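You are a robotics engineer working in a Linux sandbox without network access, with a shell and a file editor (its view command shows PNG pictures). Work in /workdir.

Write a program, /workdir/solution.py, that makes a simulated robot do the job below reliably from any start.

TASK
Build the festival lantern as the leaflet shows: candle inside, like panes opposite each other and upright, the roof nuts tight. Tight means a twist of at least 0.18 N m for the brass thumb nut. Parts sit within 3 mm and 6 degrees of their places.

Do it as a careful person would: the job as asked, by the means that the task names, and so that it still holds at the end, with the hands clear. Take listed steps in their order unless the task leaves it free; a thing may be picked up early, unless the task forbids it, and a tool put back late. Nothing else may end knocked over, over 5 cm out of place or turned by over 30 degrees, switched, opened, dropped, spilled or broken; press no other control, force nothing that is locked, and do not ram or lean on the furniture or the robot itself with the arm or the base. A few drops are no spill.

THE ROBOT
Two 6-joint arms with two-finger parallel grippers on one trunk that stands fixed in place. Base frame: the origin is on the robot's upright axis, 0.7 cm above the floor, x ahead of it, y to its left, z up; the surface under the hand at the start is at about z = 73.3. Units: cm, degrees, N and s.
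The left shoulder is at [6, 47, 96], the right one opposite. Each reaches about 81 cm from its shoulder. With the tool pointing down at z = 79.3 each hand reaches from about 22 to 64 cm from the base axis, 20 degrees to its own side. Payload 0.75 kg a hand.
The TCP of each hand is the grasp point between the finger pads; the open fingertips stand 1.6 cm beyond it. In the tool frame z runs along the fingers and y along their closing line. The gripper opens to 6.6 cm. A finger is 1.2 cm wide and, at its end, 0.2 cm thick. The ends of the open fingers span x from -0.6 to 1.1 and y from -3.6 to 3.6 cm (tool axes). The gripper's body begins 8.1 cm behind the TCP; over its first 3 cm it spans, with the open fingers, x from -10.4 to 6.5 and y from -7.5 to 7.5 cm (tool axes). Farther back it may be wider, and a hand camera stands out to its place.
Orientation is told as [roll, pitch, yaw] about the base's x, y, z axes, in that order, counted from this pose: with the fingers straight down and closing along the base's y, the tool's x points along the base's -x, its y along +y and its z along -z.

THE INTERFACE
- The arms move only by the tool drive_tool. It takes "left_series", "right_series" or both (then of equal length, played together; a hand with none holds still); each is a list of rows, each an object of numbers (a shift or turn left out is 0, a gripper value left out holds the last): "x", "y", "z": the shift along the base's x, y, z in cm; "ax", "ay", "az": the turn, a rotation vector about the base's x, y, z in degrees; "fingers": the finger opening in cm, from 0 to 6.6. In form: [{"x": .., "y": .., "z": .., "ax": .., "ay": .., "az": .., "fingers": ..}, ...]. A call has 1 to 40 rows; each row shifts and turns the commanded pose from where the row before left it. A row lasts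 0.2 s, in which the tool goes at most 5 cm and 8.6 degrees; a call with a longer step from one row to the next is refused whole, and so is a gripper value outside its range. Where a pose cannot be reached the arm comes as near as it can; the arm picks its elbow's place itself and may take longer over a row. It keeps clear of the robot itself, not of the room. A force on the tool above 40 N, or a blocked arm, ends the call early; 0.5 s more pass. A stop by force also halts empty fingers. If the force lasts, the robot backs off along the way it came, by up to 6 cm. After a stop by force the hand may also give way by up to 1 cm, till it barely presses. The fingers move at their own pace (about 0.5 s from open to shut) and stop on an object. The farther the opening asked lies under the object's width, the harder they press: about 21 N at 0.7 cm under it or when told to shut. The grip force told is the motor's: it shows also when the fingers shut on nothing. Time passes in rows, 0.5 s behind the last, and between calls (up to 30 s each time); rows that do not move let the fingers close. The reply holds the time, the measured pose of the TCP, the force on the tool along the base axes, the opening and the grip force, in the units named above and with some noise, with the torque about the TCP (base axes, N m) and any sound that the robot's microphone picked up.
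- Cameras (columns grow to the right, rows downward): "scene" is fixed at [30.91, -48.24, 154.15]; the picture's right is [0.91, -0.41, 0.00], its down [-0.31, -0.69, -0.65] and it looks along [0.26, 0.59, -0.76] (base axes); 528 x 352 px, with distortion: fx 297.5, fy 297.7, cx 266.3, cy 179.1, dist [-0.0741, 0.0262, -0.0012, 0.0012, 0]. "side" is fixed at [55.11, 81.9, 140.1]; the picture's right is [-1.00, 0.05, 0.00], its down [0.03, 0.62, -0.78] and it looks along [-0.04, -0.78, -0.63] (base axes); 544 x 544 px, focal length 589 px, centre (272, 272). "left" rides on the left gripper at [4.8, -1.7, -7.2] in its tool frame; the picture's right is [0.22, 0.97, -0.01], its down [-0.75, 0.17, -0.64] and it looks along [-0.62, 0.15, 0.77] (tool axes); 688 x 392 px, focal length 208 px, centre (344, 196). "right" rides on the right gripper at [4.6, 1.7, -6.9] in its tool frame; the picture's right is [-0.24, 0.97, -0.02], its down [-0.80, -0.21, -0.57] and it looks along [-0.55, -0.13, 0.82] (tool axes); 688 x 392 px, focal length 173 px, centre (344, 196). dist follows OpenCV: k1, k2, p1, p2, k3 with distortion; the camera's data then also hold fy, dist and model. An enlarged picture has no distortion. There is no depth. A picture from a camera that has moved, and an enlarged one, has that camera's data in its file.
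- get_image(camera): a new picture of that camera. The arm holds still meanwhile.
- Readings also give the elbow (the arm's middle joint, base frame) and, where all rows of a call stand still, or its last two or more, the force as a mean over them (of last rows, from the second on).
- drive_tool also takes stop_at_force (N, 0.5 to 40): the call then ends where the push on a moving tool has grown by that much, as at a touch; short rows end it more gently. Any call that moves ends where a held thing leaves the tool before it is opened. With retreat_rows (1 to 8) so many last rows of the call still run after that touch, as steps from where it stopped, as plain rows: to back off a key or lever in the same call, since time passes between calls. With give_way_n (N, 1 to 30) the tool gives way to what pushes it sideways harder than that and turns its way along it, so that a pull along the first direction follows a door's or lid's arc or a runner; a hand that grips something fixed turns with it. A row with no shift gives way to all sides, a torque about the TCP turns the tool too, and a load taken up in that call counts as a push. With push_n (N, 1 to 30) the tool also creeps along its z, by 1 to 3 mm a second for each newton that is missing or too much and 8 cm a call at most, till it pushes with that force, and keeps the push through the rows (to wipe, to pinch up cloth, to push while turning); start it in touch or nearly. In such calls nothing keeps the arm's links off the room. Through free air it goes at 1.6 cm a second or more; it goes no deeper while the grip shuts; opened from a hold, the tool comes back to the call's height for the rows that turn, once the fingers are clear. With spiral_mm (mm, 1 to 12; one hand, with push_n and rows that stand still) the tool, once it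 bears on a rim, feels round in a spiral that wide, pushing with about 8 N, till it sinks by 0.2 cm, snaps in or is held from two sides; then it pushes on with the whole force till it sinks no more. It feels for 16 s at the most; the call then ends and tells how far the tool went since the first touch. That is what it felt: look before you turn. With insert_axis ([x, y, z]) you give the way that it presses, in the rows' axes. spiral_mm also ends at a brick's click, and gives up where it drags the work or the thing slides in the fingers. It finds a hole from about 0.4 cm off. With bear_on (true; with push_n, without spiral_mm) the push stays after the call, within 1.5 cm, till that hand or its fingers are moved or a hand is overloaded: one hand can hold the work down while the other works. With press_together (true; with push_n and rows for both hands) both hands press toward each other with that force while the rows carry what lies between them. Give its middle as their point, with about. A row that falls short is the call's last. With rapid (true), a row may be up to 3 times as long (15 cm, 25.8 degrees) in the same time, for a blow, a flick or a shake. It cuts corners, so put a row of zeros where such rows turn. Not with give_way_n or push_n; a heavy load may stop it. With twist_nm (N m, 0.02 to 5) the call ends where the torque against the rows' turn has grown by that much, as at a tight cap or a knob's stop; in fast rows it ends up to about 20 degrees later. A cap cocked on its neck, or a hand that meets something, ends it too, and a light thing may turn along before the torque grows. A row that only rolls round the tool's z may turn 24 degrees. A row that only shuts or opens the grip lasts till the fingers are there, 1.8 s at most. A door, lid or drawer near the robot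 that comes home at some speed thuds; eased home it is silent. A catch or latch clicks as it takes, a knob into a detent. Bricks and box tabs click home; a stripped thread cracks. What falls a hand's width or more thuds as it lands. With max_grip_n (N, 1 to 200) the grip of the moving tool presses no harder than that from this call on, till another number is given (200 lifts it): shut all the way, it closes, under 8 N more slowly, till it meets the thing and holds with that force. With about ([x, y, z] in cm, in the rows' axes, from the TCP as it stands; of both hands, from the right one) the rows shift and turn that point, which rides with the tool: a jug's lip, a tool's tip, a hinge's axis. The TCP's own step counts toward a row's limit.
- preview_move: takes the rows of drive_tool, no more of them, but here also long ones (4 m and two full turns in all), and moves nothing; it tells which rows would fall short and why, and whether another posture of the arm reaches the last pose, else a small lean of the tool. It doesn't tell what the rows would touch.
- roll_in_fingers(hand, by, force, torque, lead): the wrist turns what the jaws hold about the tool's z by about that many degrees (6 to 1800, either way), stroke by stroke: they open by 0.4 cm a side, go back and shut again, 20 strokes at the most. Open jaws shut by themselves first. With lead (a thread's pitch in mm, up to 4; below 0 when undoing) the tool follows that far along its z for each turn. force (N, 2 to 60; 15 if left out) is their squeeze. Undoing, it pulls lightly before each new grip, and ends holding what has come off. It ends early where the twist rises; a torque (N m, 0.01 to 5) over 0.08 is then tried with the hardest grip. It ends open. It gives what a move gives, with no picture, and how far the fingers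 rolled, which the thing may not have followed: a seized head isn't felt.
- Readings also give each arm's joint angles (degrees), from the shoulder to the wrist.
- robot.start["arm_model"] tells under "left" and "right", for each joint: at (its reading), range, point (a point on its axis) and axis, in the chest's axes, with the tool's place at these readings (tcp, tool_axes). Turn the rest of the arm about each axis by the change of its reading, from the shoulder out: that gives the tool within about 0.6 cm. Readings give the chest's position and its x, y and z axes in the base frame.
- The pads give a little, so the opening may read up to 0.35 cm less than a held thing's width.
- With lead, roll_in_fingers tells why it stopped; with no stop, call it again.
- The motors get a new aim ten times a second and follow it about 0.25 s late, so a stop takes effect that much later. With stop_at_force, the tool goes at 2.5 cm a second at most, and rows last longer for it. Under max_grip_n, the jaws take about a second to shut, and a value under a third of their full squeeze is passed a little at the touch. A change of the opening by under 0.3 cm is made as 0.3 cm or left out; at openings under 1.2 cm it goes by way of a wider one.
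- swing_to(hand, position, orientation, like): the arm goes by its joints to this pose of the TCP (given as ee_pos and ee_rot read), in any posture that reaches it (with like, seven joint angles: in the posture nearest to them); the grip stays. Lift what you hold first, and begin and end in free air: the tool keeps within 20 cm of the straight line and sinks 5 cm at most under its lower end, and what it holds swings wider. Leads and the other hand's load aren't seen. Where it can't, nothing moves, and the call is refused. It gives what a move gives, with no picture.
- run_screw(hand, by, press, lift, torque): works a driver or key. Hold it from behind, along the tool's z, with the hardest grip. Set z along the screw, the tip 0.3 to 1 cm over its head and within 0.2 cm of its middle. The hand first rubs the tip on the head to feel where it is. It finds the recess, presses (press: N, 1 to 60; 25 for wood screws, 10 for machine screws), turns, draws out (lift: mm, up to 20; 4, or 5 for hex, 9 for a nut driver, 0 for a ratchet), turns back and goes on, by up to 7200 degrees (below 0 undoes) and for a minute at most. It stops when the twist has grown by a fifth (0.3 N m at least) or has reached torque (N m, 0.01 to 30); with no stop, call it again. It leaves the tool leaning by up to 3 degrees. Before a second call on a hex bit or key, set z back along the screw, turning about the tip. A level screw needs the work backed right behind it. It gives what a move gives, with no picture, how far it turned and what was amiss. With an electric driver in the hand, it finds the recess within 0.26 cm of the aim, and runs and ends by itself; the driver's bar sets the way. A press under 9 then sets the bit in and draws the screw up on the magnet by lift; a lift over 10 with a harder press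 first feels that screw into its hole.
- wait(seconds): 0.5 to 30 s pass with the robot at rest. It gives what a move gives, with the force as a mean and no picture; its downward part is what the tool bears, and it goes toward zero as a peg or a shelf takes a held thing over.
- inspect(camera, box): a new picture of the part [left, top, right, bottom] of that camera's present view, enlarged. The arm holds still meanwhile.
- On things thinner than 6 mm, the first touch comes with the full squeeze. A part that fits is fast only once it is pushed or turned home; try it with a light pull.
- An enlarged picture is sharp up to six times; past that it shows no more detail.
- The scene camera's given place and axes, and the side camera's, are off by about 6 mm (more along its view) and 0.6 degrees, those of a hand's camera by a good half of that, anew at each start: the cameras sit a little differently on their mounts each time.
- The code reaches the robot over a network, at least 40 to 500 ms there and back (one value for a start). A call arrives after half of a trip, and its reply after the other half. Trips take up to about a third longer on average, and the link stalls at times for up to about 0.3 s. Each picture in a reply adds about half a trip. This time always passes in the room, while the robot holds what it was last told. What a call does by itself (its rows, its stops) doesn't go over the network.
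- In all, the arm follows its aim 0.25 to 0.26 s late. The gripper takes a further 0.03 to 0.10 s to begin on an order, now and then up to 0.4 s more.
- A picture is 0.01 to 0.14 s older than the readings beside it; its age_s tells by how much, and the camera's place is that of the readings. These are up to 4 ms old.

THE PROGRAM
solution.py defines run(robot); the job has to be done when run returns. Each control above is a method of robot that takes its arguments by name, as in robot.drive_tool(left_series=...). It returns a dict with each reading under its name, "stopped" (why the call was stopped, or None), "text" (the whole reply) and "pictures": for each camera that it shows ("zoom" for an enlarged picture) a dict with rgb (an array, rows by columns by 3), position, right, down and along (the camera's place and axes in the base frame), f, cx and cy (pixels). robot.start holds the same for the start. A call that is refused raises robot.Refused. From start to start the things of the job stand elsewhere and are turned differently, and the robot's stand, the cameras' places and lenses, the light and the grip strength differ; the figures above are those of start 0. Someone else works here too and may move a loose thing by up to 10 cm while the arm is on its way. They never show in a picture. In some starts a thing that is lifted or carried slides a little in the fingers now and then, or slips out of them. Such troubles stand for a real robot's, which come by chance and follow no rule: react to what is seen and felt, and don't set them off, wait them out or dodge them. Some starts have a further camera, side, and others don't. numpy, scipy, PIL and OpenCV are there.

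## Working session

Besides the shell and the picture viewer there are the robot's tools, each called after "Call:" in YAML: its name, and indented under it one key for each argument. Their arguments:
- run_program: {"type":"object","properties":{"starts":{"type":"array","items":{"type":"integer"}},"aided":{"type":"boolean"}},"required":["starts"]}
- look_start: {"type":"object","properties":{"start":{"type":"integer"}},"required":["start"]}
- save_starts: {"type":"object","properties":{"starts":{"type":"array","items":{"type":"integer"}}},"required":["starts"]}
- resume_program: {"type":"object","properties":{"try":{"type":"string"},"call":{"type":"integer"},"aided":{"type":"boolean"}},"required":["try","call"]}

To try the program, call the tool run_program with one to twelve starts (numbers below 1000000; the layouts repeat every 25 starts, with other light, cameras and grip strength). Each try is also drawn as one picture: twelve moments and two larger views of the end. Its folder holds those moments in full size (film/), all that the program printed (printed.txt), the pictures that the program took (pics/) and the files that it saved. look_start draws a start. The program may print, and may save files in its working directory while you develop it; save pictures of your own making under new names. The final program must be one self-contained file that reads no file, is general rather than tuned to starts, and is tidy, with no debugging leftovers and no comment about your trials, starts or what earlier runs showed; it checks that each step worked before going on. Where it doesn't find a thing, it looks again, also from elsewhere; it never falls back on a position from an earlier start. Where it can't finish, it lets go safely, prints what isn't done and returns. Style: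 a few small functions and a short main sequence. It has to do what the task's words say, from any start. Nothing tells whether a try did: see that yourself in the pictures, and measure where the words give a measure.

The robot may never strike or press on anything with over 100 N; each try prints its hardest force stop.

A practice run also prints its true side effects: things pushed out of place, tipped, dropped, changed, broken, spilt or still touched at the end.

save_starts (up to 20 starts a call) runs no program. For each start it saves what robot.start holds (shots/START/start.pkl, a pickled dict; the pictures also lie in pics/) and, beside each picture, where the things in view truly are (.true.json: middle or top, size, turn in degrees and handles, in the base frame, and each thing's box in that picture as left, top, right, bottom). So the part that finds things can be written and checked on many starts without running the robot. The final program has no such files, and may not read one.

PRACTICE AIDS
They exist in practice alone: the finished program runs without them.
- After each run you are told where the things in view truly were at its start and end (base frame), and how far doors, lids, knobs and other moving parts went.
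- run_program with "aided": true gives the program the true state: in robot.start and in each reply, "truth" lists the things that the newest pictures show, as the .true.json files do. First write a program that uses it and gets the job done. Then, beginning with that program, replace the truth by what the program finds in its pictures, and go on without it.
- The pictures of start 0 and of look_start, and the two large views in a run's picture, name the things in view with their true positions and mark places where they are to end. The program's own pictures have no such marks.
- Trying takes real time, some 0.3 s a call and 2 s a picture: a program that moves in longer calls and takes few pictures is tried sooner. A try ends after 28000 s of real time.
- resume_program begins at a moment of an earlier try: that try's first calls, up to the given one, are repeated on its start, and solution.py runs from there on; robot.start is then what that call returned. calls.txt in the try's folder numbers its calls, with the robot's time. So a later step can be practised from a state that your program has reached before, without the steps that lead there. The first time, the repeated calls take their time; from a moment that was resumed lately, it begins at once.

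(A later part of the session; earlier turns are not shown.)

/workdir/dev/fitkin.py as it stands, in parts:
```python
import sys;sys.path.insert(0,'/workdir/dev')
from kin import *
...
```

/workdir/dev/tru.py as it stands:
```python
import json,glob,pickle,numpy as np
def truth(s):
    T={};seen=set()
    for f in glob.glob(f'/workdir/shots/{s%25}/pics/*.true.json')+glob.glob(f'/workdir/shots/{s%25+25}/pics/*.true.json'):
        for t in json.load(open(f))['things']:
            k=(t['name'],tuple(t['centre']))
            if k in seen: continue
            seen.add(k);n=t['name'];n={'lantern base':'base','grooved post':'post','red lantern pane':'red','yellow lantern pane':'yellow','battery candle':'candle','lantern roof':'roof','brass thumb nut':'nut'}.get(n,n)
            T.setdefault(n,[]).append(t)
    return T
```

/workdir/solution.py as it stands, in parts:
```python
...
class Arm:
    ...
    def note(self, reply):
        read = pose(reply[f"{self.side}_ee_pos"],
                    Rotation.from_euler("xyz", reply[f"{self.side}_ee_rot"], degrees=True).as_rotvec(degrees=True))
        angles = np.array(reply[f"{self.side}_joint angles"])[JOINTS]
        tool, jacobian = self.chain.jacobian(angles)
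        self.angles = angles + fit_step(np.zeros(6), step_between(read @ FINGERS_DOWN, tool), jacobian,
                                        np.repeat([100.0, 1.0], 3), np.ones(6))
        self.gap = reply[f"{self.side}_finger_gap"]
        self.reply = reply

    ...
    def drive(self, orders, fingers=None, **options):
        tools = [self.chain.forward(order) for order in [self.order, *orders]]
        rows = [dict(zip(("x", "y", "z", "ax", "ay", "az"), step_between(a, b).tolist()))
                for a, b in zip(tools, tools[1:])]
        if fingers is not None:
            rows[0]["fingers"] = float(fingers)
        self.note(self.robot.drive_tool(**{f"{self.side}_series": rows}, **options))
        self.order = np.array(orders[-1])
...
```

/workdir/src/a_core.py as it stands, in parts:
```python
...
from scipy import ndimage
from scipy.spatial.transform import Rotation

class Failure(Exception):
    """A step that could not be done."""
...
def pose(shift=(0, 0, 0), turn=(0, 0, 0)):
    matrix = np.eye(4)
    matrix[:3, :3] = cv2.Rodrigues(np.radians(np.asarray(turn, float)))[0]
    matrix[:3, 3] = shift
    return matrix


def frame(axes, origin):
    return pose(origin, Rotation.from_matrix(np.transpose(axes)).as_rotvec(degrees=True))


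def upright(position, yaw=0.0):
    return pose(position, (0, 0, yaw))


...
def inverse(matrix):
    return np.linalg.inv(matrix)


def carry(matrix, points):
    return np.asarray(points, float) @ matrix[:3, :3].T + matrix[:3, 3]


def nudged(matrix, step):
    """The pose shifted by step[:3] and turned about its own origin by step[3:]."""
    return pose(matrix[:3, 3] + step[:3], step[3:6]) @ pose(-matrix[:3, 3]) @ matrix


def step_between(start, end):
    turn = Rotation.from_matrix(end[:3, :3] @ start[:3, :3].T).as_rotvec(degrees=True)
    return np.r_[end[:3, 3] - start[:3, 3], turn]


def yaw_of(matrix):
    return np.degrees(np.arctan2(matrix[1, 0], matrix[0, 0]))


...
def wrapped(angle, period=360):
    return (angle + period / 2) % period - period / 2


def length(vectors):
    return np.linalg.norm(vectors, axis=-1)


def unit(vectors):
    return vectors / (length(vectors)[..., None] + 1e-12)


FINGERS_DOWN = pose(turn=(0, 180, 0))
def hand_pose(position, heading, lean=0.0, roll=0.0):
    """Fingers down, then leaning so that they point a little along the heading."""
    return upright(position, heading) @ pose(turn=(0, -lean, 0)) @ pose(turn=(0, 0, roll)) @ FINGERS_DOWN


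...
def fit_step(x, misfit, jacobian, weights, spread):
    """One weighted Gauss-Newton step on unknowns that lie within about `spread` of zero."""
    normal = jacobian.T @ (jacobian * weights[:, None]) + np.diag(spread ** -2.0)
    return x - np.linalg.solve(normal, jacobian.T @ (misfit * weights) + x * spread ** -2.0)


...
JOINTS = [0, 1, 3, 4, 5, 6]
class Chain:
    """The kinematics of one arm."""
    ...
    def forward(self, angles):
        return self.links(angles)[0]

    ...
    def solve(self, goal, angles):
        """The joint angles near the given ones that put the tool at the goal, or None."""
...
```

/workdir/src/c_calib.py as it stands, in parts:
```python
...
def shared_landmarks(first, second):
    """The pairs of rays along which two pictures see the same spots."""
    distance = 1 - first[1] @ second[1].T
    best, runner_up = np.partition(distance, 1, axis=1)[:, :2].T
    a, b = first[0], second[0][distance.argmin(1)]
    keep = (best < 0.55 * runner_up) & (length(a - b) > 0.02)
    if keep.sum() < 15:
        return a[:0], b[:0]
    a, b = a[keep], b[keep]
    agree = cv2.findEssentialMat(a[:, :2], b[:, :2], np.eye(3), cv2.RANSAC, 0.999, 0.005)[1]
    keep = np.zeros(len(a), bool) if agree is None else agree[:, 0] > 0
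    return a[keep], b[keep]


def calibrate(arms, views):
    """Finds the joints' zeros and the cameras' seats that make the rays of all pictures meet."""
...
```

View /tmp/s.png

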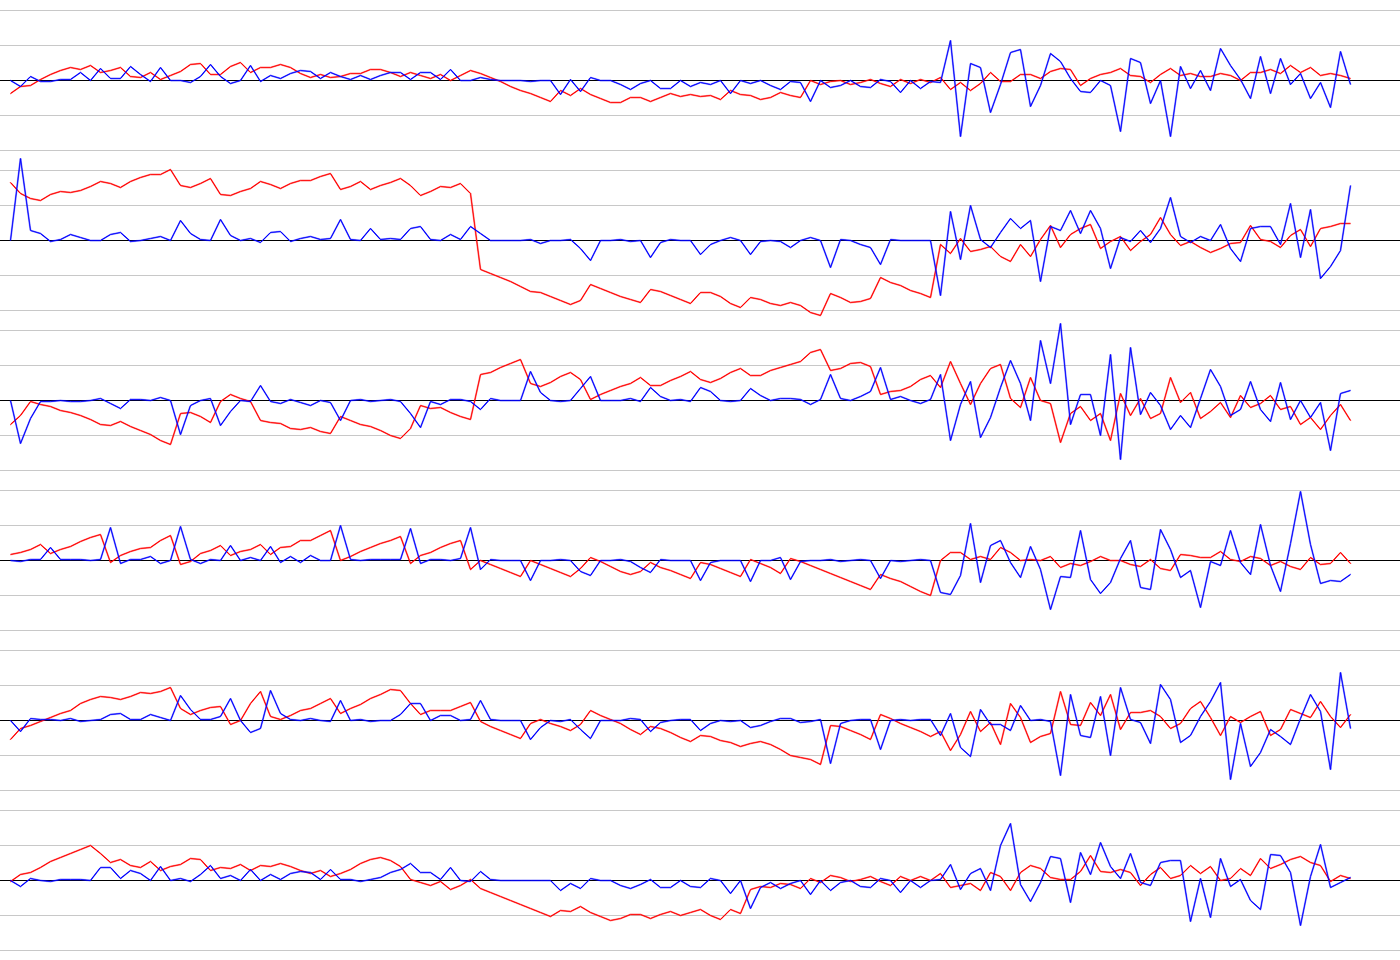

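```bash
cd /workdir; cat > /tmp/a2.py <<'E'
import pickle
exec(open('src/a_core.py').read())
np.set_printoptions(suppress=True,precision=2,linewidth=170)
L=pickle.load(open('runs/009_start1/log.pkl','rb'));K=Chain(pickle.load(open('shots/1/start.pkl','rb')),'left')
Z=pose(turn=(0,0,59))
E=np.array([step_between(Z@K.forward(l[1]-[0,-1.05,-.67,0,.09,0]),Z@K.forward(l[2])) for l in L])*[10,10,10,1,1,1]
print(E[93:].reshape(3,14,6).std(1));print(E[5:46].std(0),E[58:93].std(0))
for i in range(8,30): print(E[i],L[i][2]-L[i-1][2])
E
python3 /tmp/a2.py
```

```text
[[0.86 0.66 1.55 0.07 0.15 0.1 ]
 [0.67 0.55 1.59 0.06 0.19 0.12]
 [0.48 0.47 1.01 0.07 0.18 0.1 ]]
[0.5  0.58 0.45 0.12 0.11 0.11] [0.41 0.67 0.43 0.15 0.16 0.16]
[ 0.03  2.56  5.12  0.3  -0.84 -0.29] [0. 0. 0. 0. 0. 0.]
[-0.11  1.93  5.29  0.36 -0.89 -0.28] [ 0.16 -0.01  0.01  0.01  0.01  0.18]
[-0.22  0.79  5.07 -0.04 -0.83 -0.05] [ 0.03  0.08 -0.05  0.47  0.08  0.19]
[-0.04  1.46  4.94  0.06 -0.81 -0.08] [ 0.03  0.11 -0.12 -0.05  0.09  0.02]
[-0.2   0.61  5.22  0.11 -0.87 -0.13] [ 0.19 -0.02  0.01  0.01  0.01  0.14]
[-0.28  0.64  5.39  0.16 -0.92 -0.13] [ 0.08 -0.    0.01  0.01  0.    0.09]
[-0.55  1.35  5.47  0.17 -0.89 -0.12] [-0.02  0.02 -0.01  0.05  0.08 -0.01]
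[-0.85  0.81  5.05  0.28 -0.84 -0.12] [ 0.17  0.06  0.03 -0.05  0.03  0.19]
[-0.88  1.51  5.22  0.33 -0.9  -0.13] [0. 0. 0. 0. 0. 0.]
[-0.02  0.61  5.71 -0.08 -0.82 -0.04] [-0.01  0.28 -0.5   0.47  0.35  0.02]
[-0.25  1.55  5.58 -0.03 -0.72 -0.03] [-0.03  0.09 -0.07  0.01  0.15 -0.01]
[-0.3   2.03  5.75  0.08 -0.77 -0.02] [ 0.05  0.   -0.   -0.05  0.01  0.08]
[-0.47  0.94  5.93  0.13 -0.82 -0.03] [ 0.21 -0.01  0.02  0.01  0.01  0.21]
[ 0.85  1.18  5.5   0.19 -0.89 -0.07] [ 0.05  0.3  -0.36 -0.    0.06  0.03]
[ 0.41  1.54  5.98  0.05 -0.73  0.06] [-0.04  0.07 -0.16  0.2   0.31  0.07]
[ 0.38  2.24  6.15  0.11 -0.79  0.06] [0. 0. 0. 0. 0. 0.]
[ 1.01  1.16  6.22  0.13 -1.02  0.  ] [ 0.2   0.02 -0.02  0.03 -0.18  0.15]
[ 0.51  2.02  5.6   0.19 -1.03  0.  ] [-0.02 -0.03  0.21 -0.01 -0.12 -0.01]
[-0.91  1.57  5.17  0.07 -0.58  0.03] [ 0.06  0.1  -0.03  0.19  0.43  0.08]
[-1.06  2.23  4.65  0.17 -0.48  0.  ] [ 0.02  0.12 -0.05 -0.03  0.1   0.01]
[-1.19  1.96  4.92  0.17 -0.54  0.  ] [ 0.1  -0.02  0.01  0.05  0.01  0.1 ]
[-1.04  1.62  5.09  0.26 -0.63 -0.03] [ 0.14  0.02 -0.04 -0.03 -0.01  0.12]
```

```bash
cd /workdir; cat > /tmp/a3.py <<'E'
import sys;sys.path.insert(0,'dev')
from tru import *
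np.set_printoptions(suppress=True,precision=3,linewidth=170)
TT=[truth(s) for s in range(25)]
N=['base','post','red','candle','roof','nut']
A=np.array([sum([T[n][0]['size'] for n in N],[]) for T in TT])
s=A@A.mean(0);s*=A[:,0].mean()/s.mean()/15.6
print(s);r=(A*s[:,None]).sum(0)/(s@s)
for i,n in enumerate(N): print(n,r[3*i:3*i+3],((A-.05)/s[:,None]).max(0)[3*i:3*i+3],((A+.05)/s[:,None]).min(0)[3*i:3*i+3])
B=[];P=[]
for T,k in zip(TT,s):
    if 'pine parts board' in T:
        b=T['pine parts board'][0];B.append(np.r_[b['size'],T['post'][0]['foot_top_z'][0]-b['foot_top_z'][0]]/k)
        a=np.radians(b['yaw']);R=np.array([[np.cos(a),np.sin(a)],[-np.sin(a),np.cos(a)]])
        P.append(sorted([(R@(np.array(t['centre'][:2])-b['centre'][:2])/k).tolist() for t in T['red']+T['yellow']],key=lambda p:p[1]))
print(np.mean(B,0),np.mean(P,0),np.std(P,0))
E
python3 /tmp/a3.py
```

```text
[0.993 1.051 0.934 0.923 0.955 1.026 1.05  1.006 1.066 1.052 1.04  1.058 0.96  0.929 1.078 0.955 0.962 1.058 0.95  0.942 1.    1.005 1.    1.006 0.96 ]
base [15.6   15.6   15.203] [15.578 15.578 15.218] [15.62  15.62  15.184]
post [ 2.195  2.195 11.502] [ 2.195  2.195 11.495] [ 2.205  2.205 11.494]
red [ 9.451  0.4   11.406] [ 9.458  0.379 11.419] [ 9.453  0.417 11.395]
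candle [3.794 3.794 7.299] [3.8   3.8   7.311] [3.8   3.8   7.302]
roof [15.6   15.6    5.998] [15.578 15.578  6.   ] [15.62  15.62   5.992]
nut [2.496 2.496 1.859] [2.496 2.496 1.854] [2.504 2.504 1.851]Traceback (most recent call last):
  File "/tmp/a3.py", line 16, in <module>
    print(np.mean(B,0),np.mean(P,0),np.std(P,0))
                       ~~~~~~~^^^^^
    return _methods._mean(a, axis=axis, dtype=dtype,
           ~~~~~~~~~~~~~~^^^^^^^^^^^^^^^^^^^^^^^^^^^
                          out=out, **kwargs)
                          ^^^^^^^^^^^^^^^^^^
    arr = asanyarray(a)
ValueError: setting an array element with a sequence. The requested array has an inhomogeneous shape after 1 dimensions. The detected shape was (14,) + inhomogeneous part.
```

```bash
cd /workdir; cat > src/b_arm.py <<'E'

    def allows(self, angles):
        """Whether a posture keeps off the joints' ends, the stretched elbow and the straight wrist."""
        return (angles is not None and angles[2] > 30 and angles[4] > 8
                and np.all(np.abs(angles - self.limits.mean(1)) < np.ptp(self.limits, axis=1) / 2 - 10))


def camera_pose(picture):
    return frame([picture["right"], picture["down"], picture["along"]], picture["position"])


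class View:
    """A picture from a hand's camera."""

    def __init__(self, arm, picture):
        self.arm, self.gap, self.rgb = arm, arm.gap, np.ascontiguousarray(picture["rgb"])
        self.focal, self.centre = picture["f"], np.array([picture["cx"], picture["cy"]])
        self.angles = arm.chain.solve(camera_pose(picture) @ inverse(arm.told_seat), arm.angles)
        self.camera = arm.camera(self.angles)
        self.size = np.array(self.rgb.shape[1::-1])

    @property
    def tool(self):
        return self.camera @ inverse(self.arm.seat)

    def project(self, points):
        local = carry(inverse(self.camera), points)
        return local[..., :2] / np.maximum(local[..., 2:], 0.5) * self.focal + self.centre - 0.5

    def shows(self, pixels, margin=2):
        return np.all((pixels > margin) & (pixels < self.size - 1 - margin), axis=-1)


class Arm:
    """One arm: goes to true poses in spite of the sag and the friction of its joints."""

    def __init__(self, robot, side):
        self.robot, self.side, self.sign = robot, side, 1 if side == "left" else -1
        self.chain = Chain(robot.start, side)
        self.shoulder = self.chain.points[1]
        self.lens = robot.start["pictures"][side]
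        self.told_seat = inverse(self.chain.tool) @ camera_pose(self.lens)
        self.zeros, self.seat = np.zeros(6), self.told_seat
        self.note(robot.start)
        self.order = self.angles.copy()
        self.sag = np.array([0, -0.5, -0.3, 0, 0, 0])
        self.friction = np.array([0.16, 0.75, 0.42, 0.17, 0.18, 0.17])
        self.load = self.grip = None

    def note(self, reply):
        """Keeps the readings; the tool's finer reading refines those of the joints."""
        turn = Rotation.from_euler("xyz", reply[f"{self.side}_ee_rot"], degrees=True).as_rotvec(degrees=True)
        read = pose(reply[f"{self.side}_ee_pos"], turn) @ FINGERS_DOWN
        angles = np.array(reply[f"{self.side}_joint angles"])[JOINTS]
        tool, jacobian = self.chain.jacobian(angles)
        self.angles = angles + fit_step(np.zeros(6), step_between(read, tool), jacobian,
                                        np.repeat([100.0, 1.0], 3), np.ones(6))
        self.gap = reply[f"{self.side}_finger_gap"]
        self.reply = reply

    @property
    def tool(self):
        return self.chain.forward(self.angles + self.zeros)

    def camera(self, angles):
        return self.chain.forward(angles + self.zeros) @ self.seat

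    def bearing(self, point):
        return np.degrees(np.arctan2(point[1] - self.shoulder[1], point[0] - self.shoulder[0]))

    def posture(self, goal):
        """The joints' readings, elbow up, that truly put the tool at the goal, or None."""
        wrist = carry(goal, (0, 0, -20))
        if length(wrist - self.shoulder) > 60:
            return None
        bearing = self.bearing(wrist)
        roll = self.sign * wrapped(yaw_of(goal @ FINGERS_DOWN) - bearing)
        angles = self.chain.solve(goal, [-self.sign * bearing, 25, 75, 0, 65, roll])
        return angles - self.zeros if self.chain.allows(angles) else None

    def drive(self, orders, fingers=None, **options):
        """Sends joint orders as rows of tool steps; False if the call was stopped."""
        for first in range(0, len(orders), 40):
            part = orders[first:first + 40]
            tools = [self.chain.forward(order) for order in [self.order, *part]]
            rows = [dict(zip(("x", "y", "z", "ax", "ay", "az"), step_between(a, b).tolist()))
                    for a, b in zip(tools, tools[1:])]
            if fingers is not None:
                rows[0]["fingers"] = float(np.clip(fingers, 0, 6.6))
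            self.note(self.robot.drive_tool(**{f"{self.side}_series": rows}, **options))
            self.order = np.array(part[-1])
            TRACE(self, rows, options)
            if self.reply["stopped"]:
                self.order = self.angles + self.sag
                return False
        return True

    def follow(self, postures, pace=1.0, fingers=None, learn=True):
        """Glides through the postures, leading each joint by its friction."""
        path = np.array([self.angles, *postures])
        tools = [self.chain.forward(angles) for angles in path]
        steps = np.array([step_between(a, b) for a, b in zip(tools, tools[1:])])
        cost = np.r_[0, np.cumsum(np.maximum(length(steps[:, :3]) / 2.2, length(steps[:, 3:]) / 4.5) + 1e-6)]
        count = int(cost[-1] / pace + min(3, 1 + 5 * cost[-1]))
        eased = (1 - np.cos(np.linspace(0, np.pi, count + 1))) / 2 * cost[-1]
        aims = np.transpose([np.interp(eased, cost, joint) for joint in path.T])
        ways = np.tanh(np.diff(aims, axis=0) / np.diff(eased)[:, None] * min(cost[-1], 1) / 0.08)
        done = self.drive(aims[1:] + self.sag + self.friction * ways, fingers)
        if done and learn:
            self.sag += 0.6 * np.clip(path[-1] - self.angles, -1.5, 1.5)
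        return done

    def line(self, goal, start=None):
        """The postures along the straight way to the goal."""
        start = self.tool if start is None else start
        step = step_between(start, goal)
        count = int(max(length(step[:3]), length(step[3:]) / 4)) + 1
        postures = [self.posture(nudged(start, step * (k + 1) / count)) for k in range(count)]
        if postures[-1] is None:
            raise Failure(f"the {self.side} hand cannot reach {goal[:3, 3].round()}")
        return [angles for angles in postures if angles is not None]

    def move(self, goal, **how):
        return self.follow(self.line(goal), **how)

    def swing(self, goal, **how):
        """Goes to a pose by turning the joints evenly."""
        return self.follow(np.linspace(self.angles, self.line(goal, goal)[0], 30)[1:], **how)

    def look(self, around=None):
        """A new picture; enlarged to the given points, if any."""
        if around is not None:
            local = carry(inverse(self.camera(self.angles)), around)
            pixels = local[:, :2] / np.maximum(local[:, 2:], 0.5) * self.lens["f"] + [self.lens["cx"], self.lens["cy"]]
            size = np.array(self.lens["rgb"].shape[1::-1])
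            low, high = np.clip([pixels.min(0) - 8, pixels.max(0) + 8], 0, size)
            half = size / 2 * max(0.2, *((high - low) / size))
            if half[0] < 0.45 * size[0]:
                middle = np.clip((low + high) / 2, half, size - half)
                box = [int(round(v)) for v in (*(middle - half), *(middle + half))]
                return View(self, self.robot.inspect(camera=self.side, box=box)["pictures"]["zoom"])
        return View(self, self.robot.get_image(camera=self.side)["pictures"][self.side])

    def park(self):
        self.swing(hand_pose((32, 44 * self.sign, 103), 0), fingers=0)

    def survey(self, stations):
        """Pictures from stations given as x, y, z, facing and lean for the left hand."""
        views = []
        for x, y, z, facing, lean in stations:
            point = (x, y * self.sign, z)
            self.swing(hand_pose(point, self.bearing(point), lean, facing * self.sign - self.bearing(point)), fingers=0)
            views.append(self.look())
        return views


STATIONS = [(36, 42, 104, 0, 8), (47, 48, 102, -25, 12), (58, 48, 100, -85, 15), (58, 33, 100, -10, 17),
            (45, 33, 101, 20, 0), (52, 17, 100, 65, 16), (38, 18, 99, 5, 5), (50, 7, 100, -20, 30),
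            (39, 1, 99, 15, 22), (29, 10, 104, -45, 2), (42, 27, 99, -30, 35), (46, 24, 100, -115, 0)]
E
cat > dev/debug.py <<'E'


import pickle, time, os
np.set_printoptions(suppress=True, precision=2, linewidth=200)
_LOG = []
_VIEWS = []
_CALLS = [0]
def DEBUG(*a):
    _LOG.append(' '.join(('%.3f' % x if isinstance(x, float) else str(x)) for x in a))
def TRACE(arm, rows, options):
    r = arm.reply
    extra = [l for l in r['text'].split('\n') if not l.startswith(('time', 'left', 'right', 'chest'))]
    _LOG.append('    . t%.1f %s n%d %s lag%s gap %.2f %.0fN F%s %s %s %s' % (r['time'], arm.side[0], len(rows), arm.tool[:3, 3], arm.order - arm.sag - arm.angles, arm.gap, r[arm.side + '_finger_force'], r[arm.side + '_ft_force'], options or '', 'STOPPED ' + r['stopped'] if r['stopped'] else '', extra or ''))
_vi = View.__init__
def _v(self, arm, picture):
    _vi(self, arm, picture); self.n = len(_VIEWS); _VIEWS.append(self); _LOG.append('    . view %d %s f=%.0f' % (self.n, arm.side, self.focal))
View.__init__ = _v
def arm_state(a):
    return {k: v for k, v in a.__dict__.items() if k not in ('robot', 'chain', 'load')} | dict(chain=a.chain.__dict__)
def dump(**more):
    open('debug.txt', 'w').write('\n'.join(_LOG) + '\n')
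    arms = {v.arm.side: arm_state(v.arm) for v in _VIEWS}
    pickle.dump(dict(arms=arms, views=[{k: (x.side if k == 'arm' else cv2.imencode('.png', x)[1] if k == 'rgb' else x) for k, x in v.__dict__.items() if k in ('arm', 'gap', 'rgb', 'focal', 'centre', 'angles', 'camera', 'size', 'n')} for v in _VIEWS], **more), open('dump.pkl', 'wb'))
E
cat src/a_core.py src/b_arm.py src/c_calib.py dev/debug.py > solution.py; cat >> solution.py <<'E'
def ball(c,r): return np.array(c)+np.r_[np.eye(3),-np.eye(3)]*r
def run(robot):
  try:
    arms=L,R=Arm(robot,'left'),Arm(robot,'right');T=robot.start['truth']
    R.park();views=[]
    for a in arms:
        views+=a.survey(STATIONS);a.park()
    calibrate(arms,views)
    g=lambda n:[np.array(t['centre']) for t in T if n in t['name']]
    def view(a,p,facing,lean,targets):
        b=a.bearing(p);a.swing(hand_pose(p,b,lean,facing-b))
        for c,r in targets: a.look(ball(c,r))
    b=g('base')[0];po=min(g('post'),key=lambda p:p[0]);pa=min(g('pane'),key=lambda p:p[0])
    for d,f,l in(([-8,0,11],0,5),([0,7,11],-80,5),([-14,-2,13],10,30),([-1,-1,11],40,0)):
        view(L,po+d,f,l,[(po+[0,0,5.7],2),(po,7),(pa,8)])
    for d,f,l in(([-16,0,15],0,15),([-7,8,15],-45,22),([-22,-4,10],10,35),([-2,4,17],-60,24)):
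        view(L,b+d,f,l,[(b-[0,0,2],11),(b+[-5,0,6],7),(b-[0,0,5],4)])
    L.swing(hand_pose([40,10,103],0));L.park()
    ro=g('roof')[0];ca=g('candle')[0];nu=g('nut')[2]
    for d,f,l in(([-16,-5,15],10,20),([-8,-12,15],55,25),([-22,-3,12],0,35),([-6,-3,15],20,30)):
        view(R,ro+d,f,l,[(ro-[0,0,2],10),(ro,4.5)])
    for d,f,l in(([-12,0,12],0,20),([-20,3,9],-10,35),([-5,-8,14],70,15)):
        view(R,ca+d,f,l,[(ca,4.5)])
    for d,f,l in(([-5,0,12],0,0),([-10,0,6],0,30),([0,-6,8],80,10)):
        view(R,nu+d,f,l,[(nu,2)])
    R.swing(hand_pose([36,-16,100],45,45,45),fingers=0)
    for roll,gap in((0,2.2),(45,2.2),(90,2.2),(135,2.2),(135,0),(135,6.6),(-45,6.6)):
        L.swing(hand_pose([36,15,100],-45,0,roll),fingers=gap);L.drive([L.order]*2);p=L.tool[:3,3]
        R.look(ball(p+[0,0,3],6));R.look(ball(p+[0,0,8],13));L.look()
  finally: dump()
E
```

```text
(no output)
```

Call:
run_program:
  starts: [22]
  aided: true

```text
start 22: the program crashed; ended at 197 s after 99 calls; force stops 0; side effects: none; picture: runs/010_start22/film.png
truly, at the start (base frame, cm): lantern base middle [53.3, 9.3, 81.7], turned -73.0 degrees; grooved post middle [47.5, 41.1, 80.9], turned -21.0 degrees; grooved post middle [54.0, 43.2, 80.9], turned -75.0 degrees; grooved post middle [58.7, 47.5, 80.9], turned -137.0 degrees; grooved post middle [64.0, 46.7, 80.9], turned 120.0 degrees; red lantern pane middle [67.5, 36.6, 80.8], turned -71.0 degrees; yellow lantern pane middle [56.2, 32.7, 80.8], turned -71.0 degrees; red lantern pane middle [61.8, 34.6, 80.8], turned -71.0 degrees; yellow lantern pane middle [50.5, 30.8, 80.8], turned -71.0 degrees; battery candle middle [58.0, -32.9, 77.8], turned 113.0 degrees; lantern roof middle [67.6, -17.1, 77.1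], turned -85.0 degrees; brass thumb nut middle [44.9, -10.6, 75.1], turned 105.0 degrees; brass thumb nut middle [52.7, -17.0, 75.1], turned 138.0 degrees; brass thumb nut middle [40.2, -13.2, 75.1], turned 111.0 degrees; brass thumb nut middle [49.3, -12.9, 75.1], turned 72.0 degrees; pine parts board middle [57.4, 37.9, 75.6], turned -71.0 degrees
truly, at the end (base frame, cm): lantern base middle [53.3, 9.3, 81.7], turned -73.0 degrees; grooved post middle [47.5, 41.1, 80.9], turned -21.0 degrees; grooved post middle [54.0, 43.2, 80.9], turned -75.0 degrees; grooved post middle [58.7, 47.5, 80.9], turned -137.0 degrees; grooved post middle [64.0, 46.7, 80.9], turned 120.0 degrees; red lantern pane middle [67.5, 36.6, 80.8], turned -71.0 degrees; yellow lantern pane middle [56.2, 32.7, 80.8], turned -71.0 degrees; red lantern pane middle [61.8, 34.6, 80.8], turned -71.0 degrees; yellow lantern pane middle [50.5, 30.8, 80.8], turned -71.0 degrees; battery candle middle [58.0, -32.9, 77.8], turned 113.0 degrees; lantern roof middle [67.6, -17.1, 77.1], turned -85.0 degrees; brass thumb nut middle [44.9, -10.6, 75.1], turned 105.0 degrees; brass thumb nut middle [52.7, -17.0, 75.1], turned 138.0 degrees; brass thumb nut middle [40.2, -13.2, 75.1], turned 111.0 degrees; brass thumb nut middle [49.3, -12.9, 75.1], turned 72.0 degrees; white melon seed dish middle [49.0, -42.5, 75.9], turned 31.0 degrees
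Traceback (most recent call last):
  File "solution.py", line 408, in run
    view(R,ca+d,f,l,[(ca,4.5)])
    ~~~~^^^^^^^^^^^^^^^^^^^^^^^
  File "solution.py", line 396, in view
    b=a.bearing(p);a.swing(hand_pose(p,b,lean,facing-b))
                   ~~~~~~~^^^^^^^^^^^^^^^^^^^^^^^^^^^^^^
  File "solution.py", line 271, in swing
    return self.follow(np.linspace(self.angles, self.line(goal, goal)[0], 30)[1:], **how)
                                                ~~~~~~~~~^^^^^^^^^^^^
  File "solution.py", line 263, in line
    raise Failure(f"the {self.side} hand cannot reach {goal[:3, 3].round()}")
<run_path>.Failure: the right hand cannot reach [ 38. -30.  87.]
```

```bash
cd /workdir; grep -v view runs/010_start22/debug.txt | cut -c1-170 | awk 'NR%5==0 || /calib/ || /STOP/'; ls runs/010_start22/pics/*.png | wc -l; df -h /workdir | tail -1
```

```text
    . t19.3 l n19 [58.03 32.89 99.93] lag[-0.11  1.2  -1.63  0.44  1.47 -0.01] gap 0.00 24N F[-3.0, 0.7, 0.3]   
    . t36.8 l n11 [39.05  1.14 98.72] lag[-0.08 -0.83 -0.1   1.02 -0.17 -0.65] gap 0.00 23N F[-0.1, 1.6, -2.6]   
    . t59.1 r n5 [ 36.03 -42.01 103.89] lag[ 0.38  0.44 -0.31 -0.47 -0.35  0.46] gap 0.00 22N F[-2.8, -0.8, -1.7]   
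    . t78.0 r n13 [ 51.95 -17.03  99.59] lag[-0.4   0.58 -0.86  1.72  0.06 -0.98] gap 0.00 23N F[-4.7, -3.8, -1.1]   
    . t97.1 r n13 [ 41.68 -27.05  99.44] lag[ 0.26  0.24  0.14 -2.26 -0.6   2.52] gap 0.00 22N F[3.4, 2.7, -0.3]   
calib 4452 0.627 [[ 1.46  0.23 -0.4  -0.23 -3.51  1.39  0.09  0.41  0.48 -0.03  0.   -0.  ]
    . t129.4 l n9 [38.95 41.2  91.7 ] lag[ 0.15  1.41 -0.79  0.21  0.17  0.12] gap 0.00 24N F[-0.9, -1.0, 1.1]   
    . t155.5 l n13 [46.32 17.41 96.51] lag[ 0.38 -0.94  0.41 -1.25 -0.33  1.09] gap 0.00 24N F[3.8, -2.7, 0.3]   
    . t180.3 r n18 [ 51.13 -21.97  91.38] lag[-0.19  0.68 -1.71  0.07  0.82  0.45] gap 0.00 22N F[-3.8, -2.0, 0.2]   
61
/dev/vda        252G  1.8G   80G   3% /
```

```bash
cd /workdir; cat > src/d_shapes.py <<'E'


# ---------------------------------------------------------------- shapes

def box(x, y=None):
    return np.array([(1, -1), (1, 1), (-1, 1), (-1, -1)]) * (x, x if y is None else y)


def disc(radius, sides=24, phase=0.0):
    angles = (np.arange(sides) + phase) * 2 * np.pi / sides
    return radius * np.c_[np.cos(angles), np.sin(angles)]


class Solid:
    """A body spanned by outlines at rising heights.

    Its `edges` are rows of: point, direction, the normals of the two faces that meet there.
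    Its `planes` bound its convex hull; a hollow one is a bore, which hides nothing.
    """

    def __init__(self, *levels, at=(0, 0), hollow=False, spacing=0.4):
        rings = np.array([np.c_[outline + np.array(at), np.full(len(outline), z)] for outline, z in levels])
        rings = rings[:, ::-1] if hollow else rings
        ahead = np.roll(rings, -1, 1)
        sides = unit(np.cross(ahead[:-1] - rings[:-1], rings[1:] - rings[:-1]))
        up = np.broadcast_to([0.0, 0, 1], sides[:1].shape)
        faces = np.concatenate([-up, sides, up])
        across = np.stack([rings, ahead, faces[:-1], faces[1:]], 2).reshape(-1, 4, 3)
        along = np.stack([rings[:-1], rings[1:], np.roll(sides, 1, 1), sides], 2).reshape(-1, 4, 3)
        edges = []
        for a, b, first, second in across[-len(rings[0]):] if hollow else np.concatenate([across, along]):
            count = max(1, round(length(b - a) / spacing))
            edges += [(a + (b - a) * (k + 0.5) / count, unit(b - a), first, second) for k in range(count)]
        self.edges, self.corners = np.array(edges), rings.reshape(-1, 3)
        self.planes = None if hollow else np.unique(ConvexHull(self.corners).equations.round(5), axis=0)


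class Shape:
    def __init__(self, *solids):
        self.edges = np.concatenate([solid.edges for solid in solids])
        self.corners = np.concatenate([solid.corners for solid in solids])
        self.hulls = [solid.planes for solid in solids if solid.planes is not None]
E
sed -i 's/^from scipy.spatial.transform import Rotation/from scipy.spatial import ConvexHull\nfrom scipy.spatial.transform import Rotation/' src/a_core.py
cat > dev/load.py <<'E'
import sys,pickle,os;sys.path.insert(0,'/workdir/dev')
from tru import truth
import glob
for f in sorted(glob.glob('/workdir/src/*.py')): exec(compile(open(f).read(),f,'exec'))
np.set_printoptions(suppress=True,precision=2,linewidth=200)
DEBUG=print
def TRACE(*a): pass
def load(run):
    D=pickle.load(open(run+'/dump.pkl','rb'));arms={}
    for h,s in D['arms'].items():
        a=arms[h]=Arm.__new__(Arm);a.__dict__.update(s);a.chain=Chain.__new__(Chain);a.chain.__dict__.update(s['chain']);a.load=None
    views=[]
    for d in D['views']:
        v=View.__new__(View);v.__dict__.update(d);v.arm=arms[d['arm']];v.rgb=cv2.imdecode(d['rgb'],1);v.camera=v.arm.camera(v.angles);views.append(v)
    return arms,views,D
def tile(ims,cols,out='/tmp/s.png',k=1.0):
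    ims=[cv2.resize(i,None,fx=k,fy=k,interpolation=cv2.INTER_AREA) for i in ims];ims+= [ims[0]*0]*(-len(ims)%cols)
    cv2.imwrite(out,np.vstack([np.hstack(ims[i:i+cols]) for i in range(0,len(ims),cols)])[...,::-1])
def lab(v,im=None):
    im=v.rgb.copy() if im is None else im;cv2.putText(im,str(v.n),(5,22),0,.8,(0,255,0),2);return im
E
cat > /tmp/e.py <<'E'
exec(open('dev/load.py').read())
arms,V,D=load('runs/010_start22')
tile([lab(V[i]) for i in [1,2,3,5,6,7,13,15,16,24,25,26,30,31,33,36,37,38,39,42,43,48,49,53]],4,k=.6)
E
python3 /tmp/e.py; grep -A1 calib runs/010_start22/debug.txt
```

```text
calib 4452 0.627 [[ 1.46  0.23 -0.4  -0.23 -3.51  1.39  0.09  0.41  0.48 -0.03  0.   -0.  ]
 [-0.06 -0.05  0.52 -3.78  1.39 -1.82 -0.01  0.03 -0.2  -0.23  0.1  -0.  ]]Traceback (most recent call last):
  File "/tmp/e.py", line 1, in <module>
    exec(open('dev/load.py').read())
    ~~~~^^^^^^^^^^^^^^^^^^^^^^^^^^^^
  File "<string>", line 4, in <module>
  File "/workdir/src/b_arm.py", line 2
    def allows(self, angles):
IndentationError: unexpected indent
```

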